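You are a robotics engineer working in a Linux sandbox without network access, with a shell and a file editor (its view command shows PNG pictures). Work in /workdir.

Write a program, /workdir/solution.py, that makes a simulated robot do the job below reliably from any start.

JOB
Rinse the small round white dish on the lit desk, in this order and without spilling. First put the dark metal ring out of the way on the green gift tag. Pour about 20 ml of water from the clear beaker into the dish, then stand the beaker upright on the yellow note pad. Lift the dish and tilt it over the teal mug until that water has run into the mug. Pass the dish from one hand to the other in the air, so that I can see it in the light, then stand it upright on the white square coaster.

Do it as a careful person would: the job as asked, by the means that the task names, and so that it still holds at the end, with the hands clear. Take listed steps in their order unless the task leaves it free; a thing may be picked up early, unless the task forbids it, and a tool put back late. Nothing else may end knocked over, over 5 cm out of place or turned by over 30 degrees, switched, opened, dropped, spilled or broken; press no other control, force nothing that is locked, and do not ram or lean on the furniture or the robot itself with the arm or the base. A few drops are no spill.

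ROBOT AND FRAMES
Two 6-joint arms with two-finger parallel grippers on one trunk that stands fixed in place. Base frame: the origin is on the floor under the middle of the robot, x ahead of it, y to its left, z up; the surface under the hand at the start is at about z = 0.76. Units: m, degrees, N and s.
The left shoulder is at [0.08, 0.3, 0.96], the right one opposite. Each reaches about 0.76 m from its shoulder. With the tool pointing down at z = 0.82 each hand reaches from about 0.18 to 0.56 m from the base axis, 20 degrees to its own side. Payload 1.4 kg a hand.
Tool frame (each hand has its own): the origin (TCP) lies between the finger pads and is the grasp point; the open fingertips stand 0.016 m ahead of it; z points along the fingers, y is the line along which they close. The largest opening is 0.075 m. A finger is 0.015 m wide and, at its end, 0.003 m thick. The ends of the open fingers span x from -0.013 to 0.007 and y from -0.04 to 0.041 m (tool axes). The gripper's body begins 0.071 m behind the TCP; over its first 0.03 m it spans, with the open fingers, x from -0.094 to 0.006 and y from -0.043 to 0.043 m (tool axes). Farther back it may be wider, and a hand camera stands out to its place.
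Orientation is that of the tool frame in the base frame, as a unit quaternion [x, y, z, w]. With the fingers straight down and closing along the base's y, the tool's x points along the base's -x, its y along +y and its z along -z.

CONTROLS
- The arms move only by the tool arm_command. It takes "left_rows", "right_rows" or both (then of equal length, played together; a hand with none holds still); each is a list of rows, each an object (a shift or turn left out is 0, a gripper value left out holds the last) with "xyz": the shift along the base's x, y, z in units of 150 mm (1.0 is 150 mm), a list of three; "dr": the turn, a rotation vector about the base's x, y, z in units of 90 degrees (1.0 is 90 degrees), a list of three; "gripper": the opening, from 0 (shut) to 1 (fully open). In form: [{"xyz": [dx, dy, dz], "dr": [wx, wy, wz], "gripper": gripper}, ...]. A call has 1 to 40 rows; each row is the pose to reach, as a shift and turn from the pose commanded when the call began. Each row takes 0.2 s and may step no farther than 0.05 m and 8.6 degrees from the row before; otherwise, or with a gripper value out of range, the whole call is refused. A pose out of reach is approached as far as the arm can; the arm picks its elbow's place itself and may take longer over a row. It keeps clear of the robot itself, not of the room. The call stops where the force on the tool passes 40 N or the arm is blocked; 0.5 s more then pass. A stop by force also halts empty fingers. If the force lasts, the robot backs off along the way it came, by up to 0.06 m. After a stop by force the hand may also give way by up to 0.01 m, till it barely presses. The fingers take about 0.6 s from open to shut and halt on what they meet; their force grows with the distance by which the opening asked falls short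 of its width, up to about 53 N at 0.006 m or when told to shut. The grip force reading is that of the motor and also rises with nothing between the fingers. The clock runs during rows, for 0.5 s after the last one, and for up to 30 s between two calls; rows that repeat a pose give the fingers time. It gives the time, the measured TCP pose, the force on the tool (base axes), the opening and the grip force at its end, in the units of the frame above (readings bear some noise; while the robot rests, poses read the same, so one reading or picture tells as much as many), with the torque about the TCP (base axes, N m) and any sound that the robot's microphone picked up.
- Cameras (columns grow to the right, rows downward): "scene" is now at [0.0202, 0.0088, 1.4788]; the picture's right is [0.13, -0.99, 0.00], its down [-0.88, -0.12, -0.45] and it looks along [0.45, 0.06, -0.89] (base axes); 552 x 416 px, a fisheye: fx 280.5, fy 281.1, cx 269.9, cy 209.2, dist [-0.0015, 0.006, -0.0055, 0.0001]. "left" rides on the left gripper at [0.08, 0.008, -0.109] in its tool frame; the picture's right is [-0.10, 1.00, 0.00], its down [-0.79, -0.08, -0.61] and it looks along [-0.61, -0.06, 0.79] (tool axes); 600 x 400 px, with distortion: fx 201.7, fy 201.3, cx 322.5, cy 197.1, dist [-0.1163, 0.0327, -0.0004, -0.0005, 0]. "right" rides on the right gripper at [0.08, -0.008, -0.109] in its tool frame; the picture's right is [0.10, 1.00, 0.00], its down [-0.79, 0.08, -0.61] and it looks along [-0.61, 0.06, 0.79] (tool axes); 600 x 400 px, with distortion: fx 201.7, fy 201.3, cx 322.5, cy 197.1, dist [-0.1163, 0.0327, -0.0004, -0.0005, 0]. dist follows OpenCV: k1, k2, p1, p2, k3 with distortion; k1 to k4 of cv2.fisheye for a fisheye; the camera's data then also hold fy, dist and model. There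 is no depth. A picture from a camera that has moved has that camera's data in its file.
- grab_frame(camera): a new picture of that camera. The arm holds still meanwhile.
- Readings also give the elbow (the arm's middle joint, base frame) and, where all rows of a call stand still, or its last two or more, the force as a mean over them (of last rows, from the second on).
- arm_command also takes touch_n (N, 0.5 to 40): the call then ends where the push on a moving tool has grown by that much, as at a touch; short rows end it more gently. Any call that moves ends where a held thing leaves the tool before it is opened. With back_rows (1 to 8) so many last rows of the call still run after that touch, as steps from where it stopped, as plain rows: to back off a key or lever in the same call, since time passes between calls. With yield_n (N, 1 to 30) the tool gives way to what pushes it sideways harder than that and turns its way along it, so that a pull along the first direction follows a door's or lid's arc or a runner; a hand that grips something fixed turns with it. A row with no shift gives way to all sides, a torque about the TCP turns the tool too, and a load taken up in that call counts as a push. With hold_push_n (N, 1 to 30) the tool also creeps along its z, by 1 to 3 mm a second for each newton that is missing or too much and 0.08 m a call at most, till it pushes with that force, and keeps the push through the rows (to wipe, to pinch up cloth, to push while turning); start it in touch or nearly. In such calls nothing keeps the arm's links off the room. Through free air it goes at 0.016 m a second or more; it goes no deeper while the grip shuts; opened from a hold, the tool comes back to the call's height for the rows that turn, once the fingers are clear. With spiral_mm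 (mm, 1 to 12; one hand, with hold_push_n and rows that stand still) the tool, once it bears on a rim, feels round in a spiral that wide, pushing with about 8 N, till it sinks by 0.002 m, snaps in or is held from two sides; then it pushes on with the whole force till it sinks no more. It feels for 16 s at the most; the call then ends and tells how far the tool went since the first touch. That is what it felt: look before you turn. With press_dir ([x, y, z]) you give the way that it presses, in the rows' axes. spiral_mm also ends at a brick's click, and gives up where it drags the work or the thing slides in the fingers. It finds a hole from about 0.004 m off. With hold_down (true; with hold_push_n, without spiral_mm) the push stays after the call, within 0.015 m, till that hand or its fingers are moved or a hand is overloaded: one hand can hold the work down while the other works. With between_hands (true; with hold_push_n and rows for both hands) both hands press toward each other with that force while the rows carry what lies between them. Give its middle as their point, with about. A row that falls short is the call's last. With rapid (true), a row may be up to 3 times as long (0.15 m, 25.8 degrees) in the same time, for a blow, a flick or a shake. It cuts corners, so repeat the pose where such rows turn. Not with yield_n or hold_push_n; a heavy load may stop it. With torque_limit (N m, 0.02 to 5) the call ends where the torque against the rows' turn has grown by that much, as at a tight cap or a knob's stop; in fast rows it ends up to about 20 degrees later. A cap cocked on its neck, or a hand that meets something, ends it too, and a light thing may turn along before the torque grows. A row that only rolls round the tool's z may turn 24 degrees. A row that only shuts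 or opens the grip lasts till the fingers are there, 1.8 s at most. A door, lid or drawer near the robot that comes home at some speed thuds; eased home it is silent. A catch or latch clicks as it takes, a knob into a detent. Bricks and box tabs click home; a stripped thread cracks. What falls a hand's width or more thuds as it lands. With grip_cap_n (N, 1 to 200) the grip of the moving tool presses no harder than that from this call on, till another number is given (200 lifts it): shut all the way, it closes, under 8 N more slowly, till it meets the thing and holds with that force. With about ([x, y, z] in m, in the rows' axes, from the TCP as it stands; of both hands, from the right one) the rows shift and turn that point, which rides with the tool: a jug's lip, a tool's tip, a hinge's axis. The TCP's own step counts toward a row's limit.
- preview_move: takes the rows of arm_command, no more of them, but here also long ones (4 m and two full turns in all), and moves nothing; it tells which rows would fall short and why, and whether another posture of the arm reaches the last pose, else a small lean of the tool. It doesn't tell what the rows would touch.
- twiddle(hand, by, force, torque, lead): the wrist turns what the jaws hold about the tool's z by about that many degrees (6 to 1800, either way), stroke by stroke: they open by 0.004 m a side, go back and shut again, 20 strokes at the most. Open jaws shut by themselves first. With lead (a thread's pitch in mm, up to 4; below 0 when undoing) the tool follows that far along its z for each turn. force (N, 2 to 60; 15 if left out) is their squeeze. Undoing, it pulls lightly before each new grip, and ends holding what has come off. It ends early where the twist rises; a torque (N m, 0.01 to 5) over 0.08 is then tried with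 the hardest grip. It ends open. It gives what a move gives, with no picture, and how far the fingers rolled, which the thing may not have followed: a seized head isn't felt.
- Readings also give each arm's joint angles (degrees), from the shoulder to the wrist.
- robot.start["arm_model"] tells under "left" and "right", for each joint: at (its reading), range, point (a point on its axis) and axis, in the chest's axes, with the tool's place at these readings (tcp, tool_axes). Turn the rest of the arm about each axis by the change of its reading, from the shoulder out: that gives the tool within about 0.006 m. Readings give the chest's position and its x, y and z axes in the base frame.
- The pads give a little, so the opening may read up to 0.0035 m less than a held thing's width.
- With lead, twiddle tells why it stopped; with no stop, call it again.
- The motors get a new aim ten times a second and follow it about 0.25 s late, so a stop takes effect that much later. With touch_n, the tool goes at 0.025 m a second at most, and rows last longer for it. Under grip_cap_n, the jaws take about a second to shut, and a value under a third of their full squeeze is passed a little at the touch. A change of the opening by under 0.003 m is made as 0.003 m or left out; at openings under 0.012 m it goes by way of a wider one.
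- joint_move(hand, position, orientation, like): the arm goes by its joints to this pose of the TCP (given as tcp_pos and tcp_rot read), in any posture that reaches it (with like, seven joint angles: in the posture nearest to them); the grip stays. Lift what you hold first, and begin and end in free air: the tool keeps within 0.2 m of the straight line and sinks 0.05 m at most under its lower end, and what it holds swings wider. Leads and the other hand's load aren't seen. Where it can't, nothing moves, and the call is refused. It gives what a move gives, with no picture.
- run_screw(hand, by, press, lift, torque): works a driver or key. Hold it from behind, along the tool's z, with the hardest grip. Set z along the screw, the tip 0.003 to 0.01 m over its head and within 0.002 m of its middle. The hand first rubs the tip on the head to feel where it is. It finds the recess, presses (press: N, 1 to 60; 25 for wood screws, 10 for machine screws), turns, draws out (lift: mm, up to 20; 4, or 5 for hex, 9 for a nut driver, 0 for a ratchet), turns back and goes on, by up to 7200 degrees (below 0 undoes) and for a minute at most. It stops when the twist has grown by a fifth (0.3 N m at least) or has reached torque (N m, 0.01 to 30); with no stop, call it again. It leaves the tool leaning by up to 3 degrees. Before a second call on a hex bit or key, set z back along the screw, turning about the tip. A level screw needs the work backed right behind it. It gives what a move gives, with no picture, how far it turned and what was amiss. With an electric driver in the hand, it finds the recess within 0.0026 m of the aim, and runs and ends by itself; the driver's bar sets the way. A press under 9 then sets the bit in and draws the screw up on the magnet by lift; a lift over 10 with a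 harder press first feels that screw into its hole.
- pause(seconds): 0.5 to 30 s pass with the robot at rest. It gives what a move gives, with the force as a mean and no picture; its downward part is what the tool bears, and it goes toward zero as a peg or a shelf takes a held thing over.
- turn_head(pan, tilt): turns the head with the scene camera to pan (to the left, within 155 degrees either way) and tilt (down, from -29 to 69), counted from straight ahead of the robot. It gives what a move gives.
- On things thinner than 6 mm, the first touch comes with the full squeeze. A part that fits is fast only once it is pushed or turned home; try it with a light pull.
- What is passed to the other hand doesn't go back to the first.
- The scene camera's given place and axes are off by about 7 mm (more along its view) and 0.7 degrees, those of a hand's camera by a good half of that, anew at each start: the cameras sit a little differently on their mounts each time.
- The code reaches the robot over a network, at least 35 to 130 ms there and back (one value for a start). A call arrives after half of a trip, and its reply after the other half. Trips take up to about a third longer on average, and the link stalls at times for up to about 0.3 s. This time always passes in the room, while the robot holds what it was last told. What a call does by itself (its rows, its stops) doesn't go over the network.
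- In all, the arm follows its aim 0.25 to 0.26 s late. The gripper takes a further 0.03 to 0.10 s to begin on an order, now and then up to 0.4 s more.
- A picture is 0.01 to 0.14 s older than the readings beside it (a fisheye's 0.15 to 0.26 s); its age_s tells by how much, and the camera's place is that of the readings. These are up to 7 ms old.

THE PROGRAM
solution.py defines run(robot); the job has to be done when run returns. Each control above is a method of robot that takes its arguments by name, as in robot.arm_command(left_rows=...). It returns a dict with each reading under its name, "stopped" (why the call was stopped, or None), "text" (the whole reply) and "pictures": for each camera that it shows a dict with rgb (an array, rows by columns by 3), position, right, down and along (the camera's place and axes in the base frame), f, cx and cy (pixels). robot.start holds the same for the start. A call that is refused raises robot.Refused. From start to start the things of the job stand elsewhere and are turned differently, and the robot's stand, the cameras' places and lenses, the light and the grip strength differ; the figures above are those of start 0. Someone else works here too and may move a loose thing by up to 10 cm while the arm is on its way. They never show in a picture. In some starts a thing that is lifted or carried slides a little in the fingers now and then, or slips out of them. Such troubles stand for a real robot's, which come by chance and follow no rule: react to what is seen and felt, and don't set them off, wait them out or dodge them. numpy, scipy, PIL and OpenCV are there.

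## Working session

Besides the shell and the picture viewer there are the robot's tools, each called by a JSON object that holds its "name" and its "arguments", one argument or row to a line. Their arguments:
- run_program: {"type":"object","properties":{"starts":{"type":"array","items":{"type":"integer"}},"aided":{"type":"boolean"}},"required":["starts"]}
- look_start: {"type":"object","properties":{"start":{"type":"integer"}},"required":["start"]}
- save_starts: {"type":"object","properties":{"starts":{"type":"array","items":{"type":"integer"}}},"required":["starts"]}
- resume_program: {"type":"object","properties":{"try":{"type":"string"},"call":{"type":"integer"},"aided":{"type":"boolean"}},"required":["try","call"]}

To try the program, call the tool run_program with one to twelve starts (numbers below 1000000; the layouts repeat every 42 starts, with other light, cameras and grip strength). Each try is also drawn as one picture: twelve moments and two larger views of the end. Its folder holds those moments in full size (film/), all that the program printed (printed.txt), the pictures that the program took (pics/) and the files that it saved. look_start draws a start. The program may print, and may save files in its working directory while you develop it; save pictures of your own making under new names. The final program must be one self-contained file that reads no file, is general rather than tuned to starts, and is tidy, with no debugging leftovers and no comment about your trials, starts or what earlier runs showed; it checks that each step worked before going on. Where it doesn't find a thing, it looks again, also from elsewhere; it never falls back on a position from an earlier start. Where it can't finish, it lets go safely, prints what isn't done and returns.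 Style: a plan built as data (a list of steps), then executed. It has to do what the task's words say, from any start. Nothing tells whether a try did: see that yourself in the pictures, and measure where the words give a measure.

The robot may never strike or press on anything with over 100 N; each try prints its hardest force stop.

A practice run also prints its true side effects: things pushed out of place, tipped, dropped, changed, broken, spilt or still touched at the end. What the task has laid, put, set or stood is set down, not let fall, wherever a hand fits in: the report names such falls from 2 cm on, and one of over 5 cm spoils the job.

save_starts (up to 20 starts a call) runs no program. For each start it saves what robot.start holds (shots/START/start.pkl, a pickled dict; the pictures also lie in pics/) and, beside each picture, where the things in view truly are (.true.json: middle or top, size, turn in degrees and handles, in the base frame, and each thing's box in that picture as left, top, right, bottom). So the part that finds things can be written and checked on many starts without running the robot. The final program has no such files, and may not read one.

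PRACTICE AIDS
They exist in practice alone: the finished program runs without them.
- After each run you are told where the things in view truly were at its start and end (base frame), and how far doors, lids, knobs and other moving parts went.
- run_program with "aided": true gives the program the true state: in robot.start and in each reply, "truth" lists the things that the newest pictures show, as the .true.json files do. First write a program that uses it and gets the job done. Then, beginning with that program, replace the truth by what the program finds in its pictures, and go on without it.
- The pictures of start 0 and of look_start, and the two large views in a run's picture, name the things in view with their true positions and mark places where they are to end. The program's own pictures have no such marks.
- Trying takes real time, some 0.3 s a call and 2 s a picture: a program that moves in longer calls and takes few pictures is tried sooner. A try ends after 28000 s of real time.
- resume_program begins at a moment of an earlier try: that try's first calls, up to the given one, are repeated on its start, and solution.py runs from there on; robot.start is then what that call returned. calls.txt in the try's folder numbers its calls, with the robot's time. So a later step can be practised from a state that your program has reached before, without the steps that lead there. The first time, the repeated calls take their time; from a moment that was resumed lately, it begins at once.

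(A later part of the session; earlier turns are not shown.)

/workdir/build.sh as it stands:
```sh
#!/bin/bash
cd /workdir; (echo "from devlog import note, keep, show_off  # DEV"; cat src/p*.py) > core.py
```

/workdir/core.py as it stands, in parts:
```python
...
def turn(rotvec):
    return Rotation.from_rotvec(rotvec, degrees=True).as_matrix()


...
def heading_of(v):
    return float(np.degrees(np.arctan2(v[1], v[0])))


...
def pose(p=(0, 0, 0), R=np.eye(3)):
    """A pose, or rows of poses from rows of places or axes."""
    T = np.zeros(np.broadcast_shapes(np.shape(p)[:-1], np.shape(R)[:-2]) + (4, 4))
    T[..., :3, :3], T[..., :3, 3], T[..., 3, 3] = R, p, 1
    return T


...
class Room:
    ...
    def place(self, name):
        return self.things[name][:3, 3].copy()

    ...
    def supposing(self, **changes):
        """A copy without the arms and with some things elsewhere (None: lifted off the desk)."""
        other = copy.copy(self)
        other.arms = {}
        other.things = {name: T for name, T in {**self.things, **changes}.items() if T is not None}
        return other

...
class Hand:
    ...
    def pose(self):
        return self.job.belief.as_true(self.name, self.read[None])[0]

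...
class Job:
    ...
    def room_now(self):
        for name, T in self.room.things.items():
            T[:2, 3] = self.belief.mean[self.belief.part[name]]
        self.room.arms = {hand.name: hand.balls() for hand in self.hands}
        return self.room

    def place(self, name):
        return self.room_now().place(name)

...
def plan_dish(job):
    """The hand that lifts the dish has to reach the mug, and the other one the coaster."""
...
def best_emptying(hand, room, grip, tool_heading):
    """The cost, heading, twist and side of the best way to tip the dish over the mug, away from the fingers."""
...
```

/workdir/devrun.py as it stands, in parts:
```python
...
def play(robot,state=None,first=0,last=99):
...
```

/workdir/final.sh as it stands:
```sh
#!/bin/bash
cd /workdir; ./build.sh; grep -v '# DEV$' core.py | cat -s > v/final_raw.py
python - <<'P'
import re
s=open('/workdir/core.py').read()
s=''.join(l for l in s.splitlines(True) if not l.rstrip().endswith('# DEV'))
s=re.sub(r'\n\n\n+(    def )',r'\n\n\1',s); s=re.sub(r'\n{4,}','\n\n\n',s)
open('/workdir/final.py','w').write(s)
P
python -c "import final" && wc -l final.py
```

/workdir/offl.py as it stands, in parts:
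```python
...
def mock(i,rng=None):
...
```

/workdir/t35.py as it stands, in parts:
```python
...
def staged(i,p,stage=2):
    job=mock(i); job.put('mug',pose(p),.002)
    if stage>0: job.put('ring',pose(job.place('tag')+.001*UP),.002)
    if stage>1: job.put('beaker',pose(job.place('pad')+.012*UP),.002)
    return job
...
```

```bash
cd /workdir; cat > t48.py <<'E'
from t35 import *
L=[]; core.note=lambda *a:L.append(a)
rng=np.random.default_rng(1)
def jog(g,s=.003,a=3.5):
    return pose(rng.normal(0,s,3),turn(rng.normal(0,a,3)))@g
for dy in(-.012,0,.012,.024):
    L.clear()
    j=staged(29,mock(29).place('mug'))
    j.belief.mean[j.belief.part['left']][20:22]=[0,dy]
    h,g=plan_dish(j); print(dy,h.name,[' '.join(map(str,a[1:5])) for a in L if a[0]=='plan dish' and a[1]=='left'],[a for a in L if a[0].startswith('plan pass') or 'total' in a[0]])
    room=j.room_now().supposing(dish=None); th=heading_of(g[:3,2])
    gs=[jog(g) for _ in range(12)]
    for lee in(0,.005,.01):
        room.leeway=lee; print('   ',lee,np.round([best_emptying(h,room,gg,th)[0] for gg in gs],1))
E
python t48.py
```

```text
-0.012 left ['left 0 1 4.84', 'left 0 -1 4.69', 'left 20 1 2.68', 'left 20 -1 2.37', 'left 40 1 3.25', 'left 40 -1 3.20'] [('plan passing', 'right', '6.15'), ('plan passing', 'right', '6.13'), ('plan passing', 'right', '6.51'), ('plan passing', 'right', '6.92'), ('plan passing', 'left', '2.56'), ('plan passing', 'left', '4.42'), ('plan dish total 4.94',)]
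    0 [1.3 1.7 2.1 2.3 1.5 inf 1.4 2.  1.3 1.3 1.2 2.9]
    0.005 [1.1 1.4 1.7 1.8 1.3 6.8 1.2 1.6 1.2 1.1 1.  1.8]
    0.01 [0.9 1.1 1.4 1.5 1.1 4.2 1.1 1.3 1.  0.9 0.9 1.5]
0 left ['left 0 1 inf', 'left 0 -1 inf', 'left 20 1 3.68', 'left 20 -1 3.12', 'left 40 1 3.48', 'left 40 -1 3.26'] [('plan passing', 'right', '8.22'), ('plan passing', 'right', '8.20'), ('plan passing', 'right', '8.59'), ('plan passing', 'right', '9.00'), ('plan passing', 'left', '2.57'), ('plan passing', 'left', '2.51'), ('plan passing', 'left', '4.89'), ('plan passing', 'left', '4.38'), ('plan dish total 5.68',)]
    0 [3.  1.5 2.9 3.3 1.9 1.7 2.8 1.7 inf 1.6 1.5 6.2]
    0.005 [2.  1.2 1.8 2.  1.5 1.3 1.8 1.3 inf 1.3 1.2 3.8]
    0.01 [1.5 1.  1.3 1.4 1.2 1.1 1.3 1.1 inf 1.1 1.  2.5]
0.012 left ['left 0 1 inf', 'left 0 -1 inf', 'left 20 1 5.29', 'left 20 -1 4.51', 'left 40 1 3.53', 'left 40 -1 3.50'] [('plan passing', 'right', '11.46'), ('plan passing', 'right', '11.43'), ('plan passing', 'right', '11.82'), ('plan passing', 'right', '12.23'), ('plan passing', 'right', '10.52'), ('plan passing', 'right', '12.90'), ('plan passing', 'left', '2.51'), ('plan passing', 'left', '4.84'), ('plan dish total 6.02',)]
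    0 [1.5 0.9 1.4 3.6 1.2 1.  inf 1.  1.2 2.  1.8 1.1]
    0.005 [1.2 0.9 1.  2.5 0.9 0.8 inf 0.7 1.  1.4 1.3 0.9]
    0.01 [1.1 0.7 0.8 1.8 0.7 0.6 4.8 0.6 0.9 1.3 0.9 0.9]
0.024 left ['left 0 1 inf', 'left 0 -1 inf', 'left 20 1 8.58', 'left 20 -1 7.20', 'left 40 1 3.99', 'left 40 -1 4.00'] [('plan passing', 'right', '13.38'), ('plan passing', 'right', '13.07'), ('plan passing', 'right', '13.76'), ('plan passing', 'right', '14.17'), ('plan passing', 'left', '4.81'), ('plan passing', 'left', '2.51'), ('plan dish total 6.51',)]
    0 [1.5 1.  1.9 1.6 1.6 1.5 1.2 1.2 2.8 6.4 3.4 2.1]
    0.005 [1.1 0.7 1.4 1.2 1.1 1.1 0.9 1.  2.  3.9 2.1 1.5]
    0.01 [0.8 0.6 1.1 1.1 0.8 0.9 0.7 0.9 1.5 2.5 1.5 1.1]
```

```bash
cd /workdir; cat stub.py; grep -h "held .* dish" runs/04[01]_*/log.txt runs/039_*/log.txt | grep -v "\[0. 0. 0.\] \[0. 0. 0.\]" | head -50
cat > solution.py <<'E'
import sys; sys.path.insert(0,'/workdir')
from devrun import *
def run(robot):
    play(robot,'/workdir/runs/041_start155/state_5.pkl',6)
E
```

```text
import sys; sys.path.insert(0,'/workdir')
from devrun import *
def run(robot): play(robot)
held right dish score 1.00 moved [0.1 0.9 1.3] [ 0.7 -2.   0.2] gap 0.0055
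held left dish score 0.76 moved [-1.3  0.3  2.9] [ 0.6 -6.1  0.6] gap 0.0047
held right dish score 1.00 moved [-2.5  0.8  1.8] [-2.3 -4.6  0.2] gap 0.0049
held left dish score 0.98 moved [-0.2 -1.9  1.7] [-0.2 -2.1 -0.1] gap 0.0034
held left dish score 0.81 moved [-0.2  1.   1.8] [ 0.6 -5.8  0.9] gap 0.0048
held right dish score 0.91 moved [-2.6  0.5  1.2] [-1.8 -3.5  0.1] gap 0.0042
held right dish score 0.68 moved [-0.1  0.3  3.4] [-1.3 -9.1  0.1] gap 0.0033
held right dish score 0.96 moved [0.4 0.1 0.4] [-1.   1.1  0. ] gap 0.003
held left dish score 0.94 moved [-0.5 -2.  -0.7] [ 0.2 -4.  -0.4] gap 0.0063
held left dish score 0.97 moved [ 0.3  0.3 -0.5] [-0.9  0.9 -0. ] gap 0.0063
held right dish score 1.00 moved [-0.9  0.3  2.2] [-1.8 -4.5 -0.1] gap 0.0053
held right dish score 0.96 moved [0.5 0.  1. ] [-0.3 -0.1  0. ] gap 0.0053
held right dish score 0.96 moved [0.1 0.5 0.4] [-1.1 -1.4  0. ] gap 0.0047
held left dish score 1.00 moved [-0.6 -1.6  0.6] [-0.7 -5.  -0.7] gap 0.0047
held right dish score 0.81 moved [-1.5 -1.2  2.5] [-0.7 -5.  -0.6] gap 0.0037
held left dish score 0.94 moved [-1.2 -1.7 -0.2] [ 0.2 -5.7 -0.7] gap 0.0055
held right dish score 0.90 moved [-0.7  0.5  1.5] [-1.8 -9.8  0.3] gap 0.0027
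held right dish score 0.77 moved [-0.   0.   1.5] [-0.9  1.2  0.1] gap 0.0027
held left dish score 0.92 moved [-1.6 -0.   2.3] [ 1.7 -1.9 -0.4] gap 0.002
held left dish score 0.97 moved [-0.6 -0.5  2.4] [ 2.1 -0.8 -0.8] gap 0.0022
held right dish score 0.75 moved [-4.1  1.4  2.6] [-0.1 -5.3  0.6] gap 0.0019
held right dish score 0.92 moved [-0.6  0.3  0.5] [ 1.4 -0.7  0.5] gap 0.0019
held left dish score 0.61 moved [-0.1 -1.2 -0.2] [ 1.8 -1.2 -0.4] gap 0.0027
held left dish score 0.77 moved [-3.   0.7  2.4] [ 0.5 -0.9 -0.4] gap 0.0027
held left dish score 0.78 moved [3.9 0.9 2. ] [-0.5  3.6 -0.2] gap 0.0021
held right dish score 0.94 moved [-11.8   1.4  11.7] [  0.5 -15.7   0.1] gap 0.0044
held left dish score 0.65 moved [-0.6 -0.8  1.6] [  1.5 -12.7   0.1] gap 0.0028
held left dish score 0.80 moved [0.3 0.6 1.6] [-0.   1.5 -0.2] gap 0.0028
held left dish score 0.97 moved [ 0.3 -0.2  0. ] [1.4 0.8 0.2] gap 0.0025
held right dish score 0.94 moved [-3.1  0.8  3.9] [-2.5 -3.1  1.2] gap 0.0022
held right dish score 0.88 moved [-1.5  1.7  1. ] [ 0.4 -3.7  0.4] gap 0.0045
held left dish score 0.96 moved [-2.5 -0.9  1.6] [ 2.3 -4.5 -0.6] gap 0.0043
held left dish score 0.96 moved [-0.  -0.5  0.4] [ 0.9  0.3 -0.5] gap 0.0043
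held left dish score 0.81 moved [-2.9 -0.3  2.2] [ 2.  -3.6 -0.4] gap 0.0021
held left dish score 0.76 moved [2.  0.1 0.6] [ 0.3  2.8 -0.5] gap 0.002
held left dish score 1.00 moved [2.6 0.6 3.8] [ 0.1  0.6 -0.1] gap 0.002
held right dish score 0.91 moved [-10.3  -0.4  10.9] [ 1.6 -6.2 -0.5] gap 0.002
held left dish score 0.94 moved [-3.5 -0.9  1.9] [ 2.6 -4.7 -0.4] gap 0.0038
held left dish score 0.93 moved [-2.  -0.8  1.5] [ 2.2 -1.5 -0.8] gap 0.0022
held left dish score 0.64 moved [3.6 0.2 0. ] [-0.1  4.2 -0.4] gap 0.002
held left dish score 0.88 moved [2.1 0.1 4.3] [ 0.2  0.8 -0.3] gap 0.002
held right dish score 0.66 moved [0.6 1.9 0.5] [ 0.2 -2.9  0.4] gap 0.0042
held right dish score 0.93 moved [ 0.3 -0.3 -0.2] [0.8 0.3 0.1] gap 0.0042
held left dish score 0.97 moved [-2.2 -0.9  2.4] [ 2.5 -1.8 -0.9] gap 0.0032
held right dish score 0.87 moved [-0.4 -0.1  1.8] [ 0.7 -2.4  0.6] gap 0.0032
held left dish score 0.97 moved [-3.  -1.2  1.8] [ 2.7 -1.5 -1.1] gap 0.0032
held left dish score 0.96 moved [-1.   0.4  1.5] [ 0.2 -0.4 -0.2] gap 0.0023
held right dish score 0.84 moved [-5.3 -0.5  0.9] [-1.  -8.6 -1.1] gap 0.002
held left dish score 0.79 moved [-3.5 -0.7  1.5] [ 2.3 -3.1 -0.6] gap 0.0028
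held left dish score 0.95 moved [ 0.2 -0.   1.1] [ 0.8  0.7 -0.4] gap 0.0027
```

{"name": "resume_program", "arguments": {
  "try": "041_start155",
  "call": 78
}}

```text
start 155: the program ran to its end; ended at 235 s after 56 calls; force stops 0; side effects: none; picture: runs/042_start155/film.png
truly, at the start (base frame, m): napkin ring middle [0.52, -0.02, 0.773], turned -90.0 degrees; gift tag middle [0.645, 0.004, 0.761], turned 160.0 degrees; water beaker middle [0.52, 0.12, 0.815], turned -90.0 degrees; pin dish middle [0.52, -0.02, 0.773], turned -90.0 degrees; note pad middle [0.615, 0.115, 0.766], turned -90.0 degrees; mug middle [0.56, -0.195, 0.807], turned 50.0 degrees; blank coaster middle [0.738, -0.076, 0.762], turned -180.0 degrees; copy paper stack middle [0.637, 0.31, 0.776], turned -90.0 degrees; bookplate middle [0.6, -0.45, 0.761], turned -94.0 degrees; desk light switch middle [0.688, -0.208, 0.866], slid to 0.012 (shut 0.0, open 0.012); stapler head middle [0.568, -0.59, 0.808], turned to -0.0 degrees (shut 0.0, open 12.0); printer test page button middle [0.73, 0.415, 0.912], slid to -0.0 (shut 0.0, open 0.002); desk top drawer middle [0.647, 0.173, 0.663], slid to 0.0 (shut 0.0, open 0.368); folded glasses middle [0.53, 0.61, 0.781], turned -140.0 degrees; stapler middle [0.57, -0.59, 0.78], turned -90.0 degrees; printer power button middle [0.73, 0.445, 0.912], slid to -0.0 (shut 0.0, open 0.002)
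truly, at the end (base frame, m): napkin ring middle [0.648, 0.005, 0.77], turned -77.0 degrees; gift tag middle [0.645, 0.004, 0.761], turned 159.0 degrees; water beaker middle [0.615, 0.116, 0.827], turned -86.0 degrees; pin dish middle [0.737, -0.075, 0.777], turned -175.0 degrees; note pad middle [0.615, 0.115, 0.766], turned -90.0 degrees; mug middle [0.56, -0.195, 0.807], turned 50.0 degrees; blank coaster middle [0.738, -0.076, 0.762], turned -180.0 degrees; bookplate middle [0.6, -0.45, 0.761], turned -94.0 degrees; folded glasses middle [0.53, 0.61, 0.781], turned -140.0 degrees; stapler head middle [0.568, -0.59, 0.808], turned to -0.0 degrees (shut 0.0, open 12.0); copy paper stack middle [0.637, 0.31, 0.776], turned -90.0 degrees; stapler middle [0.57, -0.59, 0.78], turned -90.0 degrees
truly, parts that move: desk light switch slides from 0 (shut) to 12 (open) mm: 12 at the start, 12 to 12 on the way, 12 at the end; stapler head turns from 0 (shut) to 12 (open) degrees: -0 at the start, -0 to -0 on the way, -0 at the end; printer test page button slides from 0 (shut) to 2 (open) mm: -0 at the start, -0 to -0 on the way, -0 at the end; desk top drawer slides from 0 (shut) to 368 (open) mm: 0 at the start, 0 to 0 on the way, 0 at the end; printer power button slides from 0 (shut) to 2 (open) mm: -0 at the start, -0 to -0 on the way, -0 at the end; computer power button slides from 0 (shut) to 2 (open) mm: -0 at the start, -0 to -0 on the way, -0 at the end; desk middle drawer slides from 0 (shut) to 368 (open) mm: 0 at the start, 0 to 0 on the way, 0 at the end; printer toner lid turns from 0 (shut) to 80 (open) degrees: -0 at the start, -0 to -0 on the way, -0 at the end
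```

View /workdir/runs/042_start155/film.png

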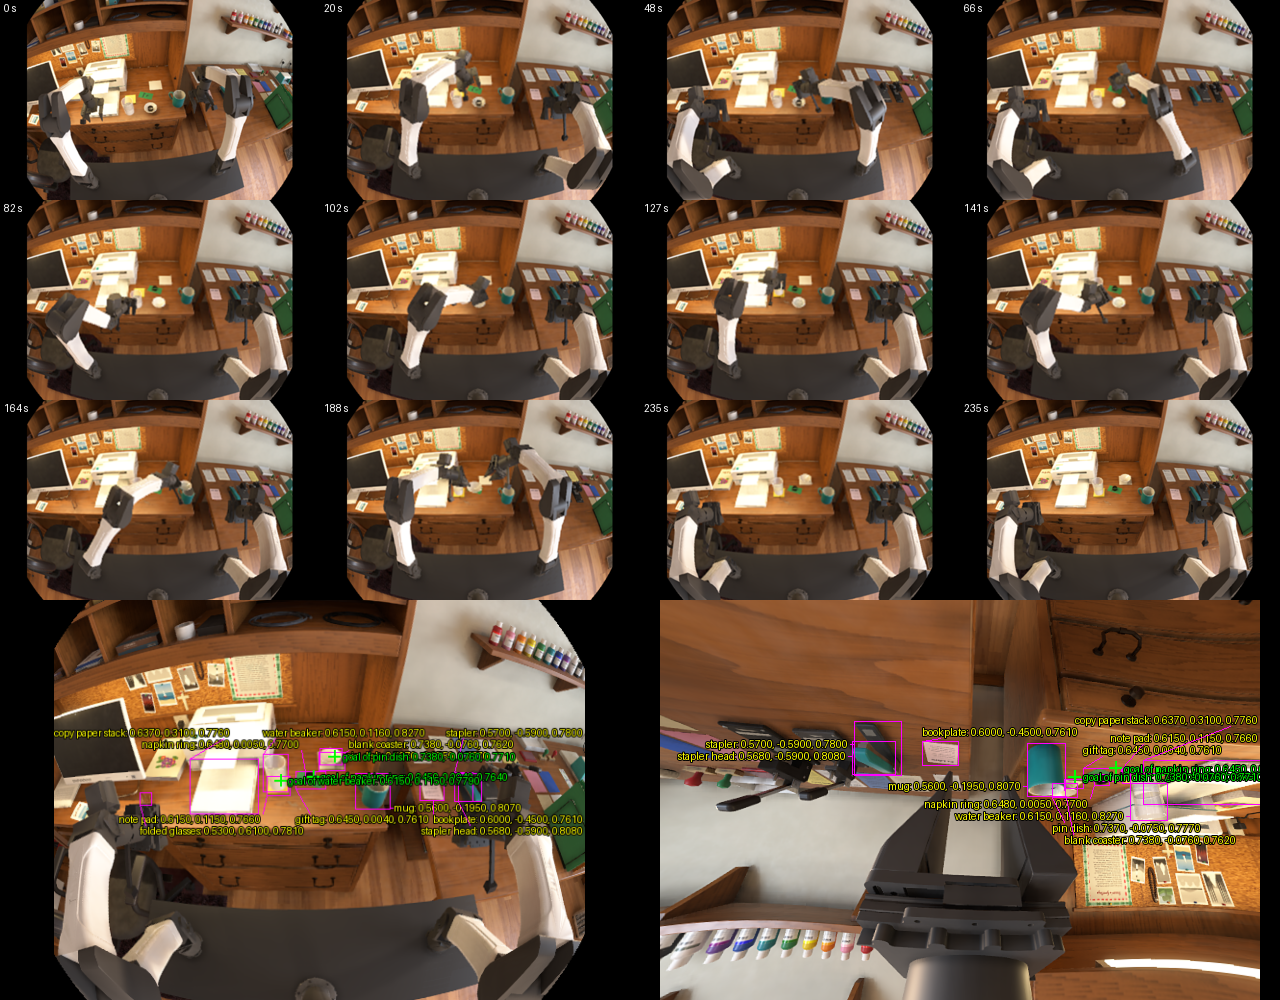

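```bash
cd /workdir; grep -E "plan dish|plan pass|emptying|SETBACK|held" runs/042_start155/log.txt
```

```text
plan dish left 0 1 inf -34.43938085866533
plan dish left 0 -1 inf -34.43938085866533
plan dish left 20 1 3.64 -5.707437168157757
plan dish left 20 -1 3.27 -63.17132454917291
plan dish left 40 1 3.40 17.20828975469594
plan dish left 40 -1 3.35 -86.0870514720266
plan dish right 0 1 0.93 30.406199483463947
plan dish right 0 -1 1.21 30.406199483463947
plan dish right 20 1 1.20 59.13814317397152
plan dish right 20 -1 1.42 1.674255792956373
plan dish right 40 1 2.51 82.05387009682522
plan dish right 40 -1 2.71 -21.241471129897324
plan passing right 7.77
plan passing right 7.87
plan passing right 8.25
plan passing right 8.67
plan passing left 2.62
plan passing left 2.32
plan passing left 4.85
plan passing left 4.21
plan dish total 5.67
  > k005_left_held
held left dish score 0.97 moved [-3.  -1.   5.6] [ 1.1 -6.2 -0.6] gap 0.0046
emptying (np.float64(-133.56801669276115), np.int64(0), np.float64(-139.33226324247937)) -79.33226324247936
  > k007_left_held
held left dish score 0.64 moved [0. 0. 0.] [0. 0. 0.] gap 0.0046
  > k009_left_held
held left dish score 0.71 moved [0. 0. 0.] [0. 0. 0.] gap 0.0046
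  > k011_left_held
held left dish score 0.65 moved [-0.6  0.6  0.4] [-0.6 -0.3  0.4] gap 0.0045
plan passing left 2.16
  > k013_left_held
held left dish score 0.90 moved [0. 0. 0.] [0. 0. 0.] gap 0.0045
  > k016_right_held
held right dish score 0.11 moved [0. 0. 0.] [0. 0. 0.] gap 0.0021
  > k018_right_held
held right dish score 0.93 moved [-2.1  0.4  1.2] [-1.9 -5.  -0.2] gap 0.0021
  > k020_right_held
held right dish score 0.85 moved [0. 0. 0.] [0. 0. 0.] gap 0.0021
```

```bash
cd /workdir; cat > solution.py <<'E'
import sys; sys.path.insert(0,'/workdir')
from devrun import *
real=core.best_emptying
def fake(hand,*a):
    r=real(hand,*a)
    return (np.inf,)+r[1:] if hand.load and hand.job.attempt<4 else r
core.best_emptying=fake
def run(robot):
    play(robot,'/workdir/runs/041_start155/state_5.pkl',6)
E
```

```text
(no output)
```

{"name": "resume_program", "arguments": {
  "try": "041_start155",
  "call": 78
}}

```text
start 155: the program ran to its end; ended at 302 s after 99 calls; force stops 0; side effects: none; picture: runs/043_start155/film.png
truly, at the start (base frame, m): napkin ring middle [0.52, -0.02, 0.773], turned -90.0 degrees; gift tag middle [0.645, 0.004, 0.761], turned 160.0 degrees; water beaker middle [0.52, 0.12, 0.815], turned -90.0 degrees; pin dish middle [0.52, -0.02, 0.773], turned -90.0 degrees; note pad middle [0.615, 0.115, 0.766], turned -90.0 degrees; mug middle [0.56, -0.195, 0.807], turned 50.0 degrees; blank coaster middle [0.738, -0.076, 0.762], turned -180.0 degrees; copy paper stack middle [0.637, 0.31, 0.776], turned -90.0 degrees; bookplate middle [0.6, -0.45, 0.761], turned -94.0 degrees; desk light switch middle [0.688, -0.208, 0.866], slid to 0.012 (shut 0.0, open 0.012); stapler head middle [0.568, -0.59,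 0.808], turned to -0.0 degrees (shut 0.0, open 12.0); printer test page button middle [0.73, 0.415, 0.912], slid to -0.0 (shut 0.0, open 0.002); desk top drawer middle [0.647, 0.173, 0.663], slid to 0.0 (shut 0.0, open 0.368); folded glasses middle [0.53, 0.61, 0.781], turned -140.0 degrees; stapler middle [0.57, -0.59, 0.78], turned -90.0 degrees; printer power button middle [0.73, 0.445, 0.912], slid to -0.0 (shut 0.0, open 0.002)
truly, at the end (base frame, m): napkin ring middle [0.648, 0.005, 0.77], turned -77.0 degrees; gift tag middle [0.645, 0.004, 0.761], turned 159.0 degrees; water beaker middle [0.615, 0.116, 0.827], turned -86.0 degrees; pin dish middle [0.739, -0.074, 0.777], turned -168.0 degrees; note pad middle [0.615, 0.115, 0.766], turned -90.0 degrees; mug middle [0.56, -0.195, 0.807], turned 50.0 degrees; blank coaster middle [0.738, -0.076, 0.762], turned 180.0 degrees; bookplate middle [0.6, -0.45, 0.761], turned -94.0 degrees; stapler head middle [0.568, -0.59, 0.808], turned to -0.0 degrees (shut 0.0, open 12.0); folded glasses middle [0.53, 0.61, 0.781], turned -140.0 degrees; copy paper stack middle [0.637, 0.31, 0.776], turned -90.0 degrees; stapler middle [0.57, -0.59, 0.78], turned -90.0 degrees; desk light switch middle [0.688, -0.208, 0.866], slid to 0.012 (shut 0.0, open 0.012)
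truly, parts that move: desk light switch slides from 0 (shut) to 12 (open) mm: 12 at the start, 12 to 12 on the way, 12 at the end; stapler head turns from 0 (shut) to 12 (open) degrees: -0 at the start, -0 to -0 on the way, -0 at the end; printer test page button slides from 0 (shut) to 2 (open) mm: -0 at the start, -0 to -0 on the way, -0 at the end; desk top drawer slides from 0 (shut) to 368 (open) mm: 0 at the start, 0 to 0 on the way, 0 at the end; printer power button slides from 0 (shut) to 2 (open) mm: -0 at the start, -0 to -0 on the way, -0 at the end; computer power button slides from 0 (shut) to 2 (open) mm: -0 at the start, -0 to -0 on the way, -0 at the end; desk middle drawer slides from 0 (shut) to 368 (open) mm: 0 at the start, 0 to 0 on the way, 0 at the end; printer toner lid turns from 0 (shut) to 80 (open) degrees: -0 at the start, -0 to -0 on the way, -0 at the end
Setback in 'empty the dish into the mug': there is no room to tilt the dish over the mug.
Setback in 'empty the dish into the mug': there is no room to tilt the dish over the mug.
Setback in 'empty the dish into the mug': there is no room to tilt the dish over the mug.
Setback in 'empty the dish into the mug': there is no room to tilt the dish over the mug.
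```

```bash
cd /workdir; grep -E "plan dish total|emptying|SETBACK|held|MOVED|=====|SHORT|!!" runs/043_start155/log.txt
```

```text
===== 6 empty the dish into the mug
plan dish total 5.67
  > k005_left_held
held left dish score 0.97 moved [-3.1 -0.6  4.2] [ 1.  -9.5 -0.8] gap 0.004
SETBACK empty the dish into the mug there is no room to tilt the dish over the mug
SETBACK empty the dish into the mug there is no room to tilt the dish over the mug
SETBACK empty the dish into the mug there is no room to tilt the dish over the mug
SETBACK empty the dish into the mug there is no room to tilt the dish over the mug
  > k013_left_held
held left dish score 0.45 moved [0. 0. 0.] [0. 0. 0.] gap 0.004
plan dish total 5.84
  > k019_left_held
held left dish score 0.76 moved [-2.9 -1.2  0.8] [ 3.  -4.5 -0.5] gap 0.0043
emptying (np.float64(-129.68485038227203), np.int64(-20), np.float64(-134.3220036459047)) -44.32200364590469
  > k021_left_held
held left dish score 0.86 moved [-0.4 -0.2  1.3] [ 0.7  0.  -0.3] gap 0.0043
  > k023_left_held
held left dish score 0.96 moved [0. 0. 0.] [0. 0. 0.] gap 0.0043
  > k025_left_held
held left dish score 0.91 moved [0. 0. 0.] [0. 0. 0.] gap 0.0042
===== 7 pass the dish to the other hand
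  > k027_left_held
held left dish score 0.93 moved [0. 0. 0.] [0. 0. 0.] gap 0.0042
  > k030_right_held
held right dish score 0.08 moved [0. 0. 0.] [0. 0. 0.] gap 0.0029
===== 8 stand the dish on the coaster
  > k032_right_held
held right dish score 0.94 moved [ 3.6  2.1 -1.1] [-2.8  4.8  1.6] gap 0.0029
  > k034_right_held
held right dish score 0.91 moved [0. 0. 0.] [0. 0. 0.] gap 0.0029
===== 9 check that everything stands in its place
```

```bash
cd /workdir; cp stub.py solution.py; ./final.sh; cp final.py fallback_043.py; wc -l final.py
```

```text
2048 final.py
2048 final.py
```

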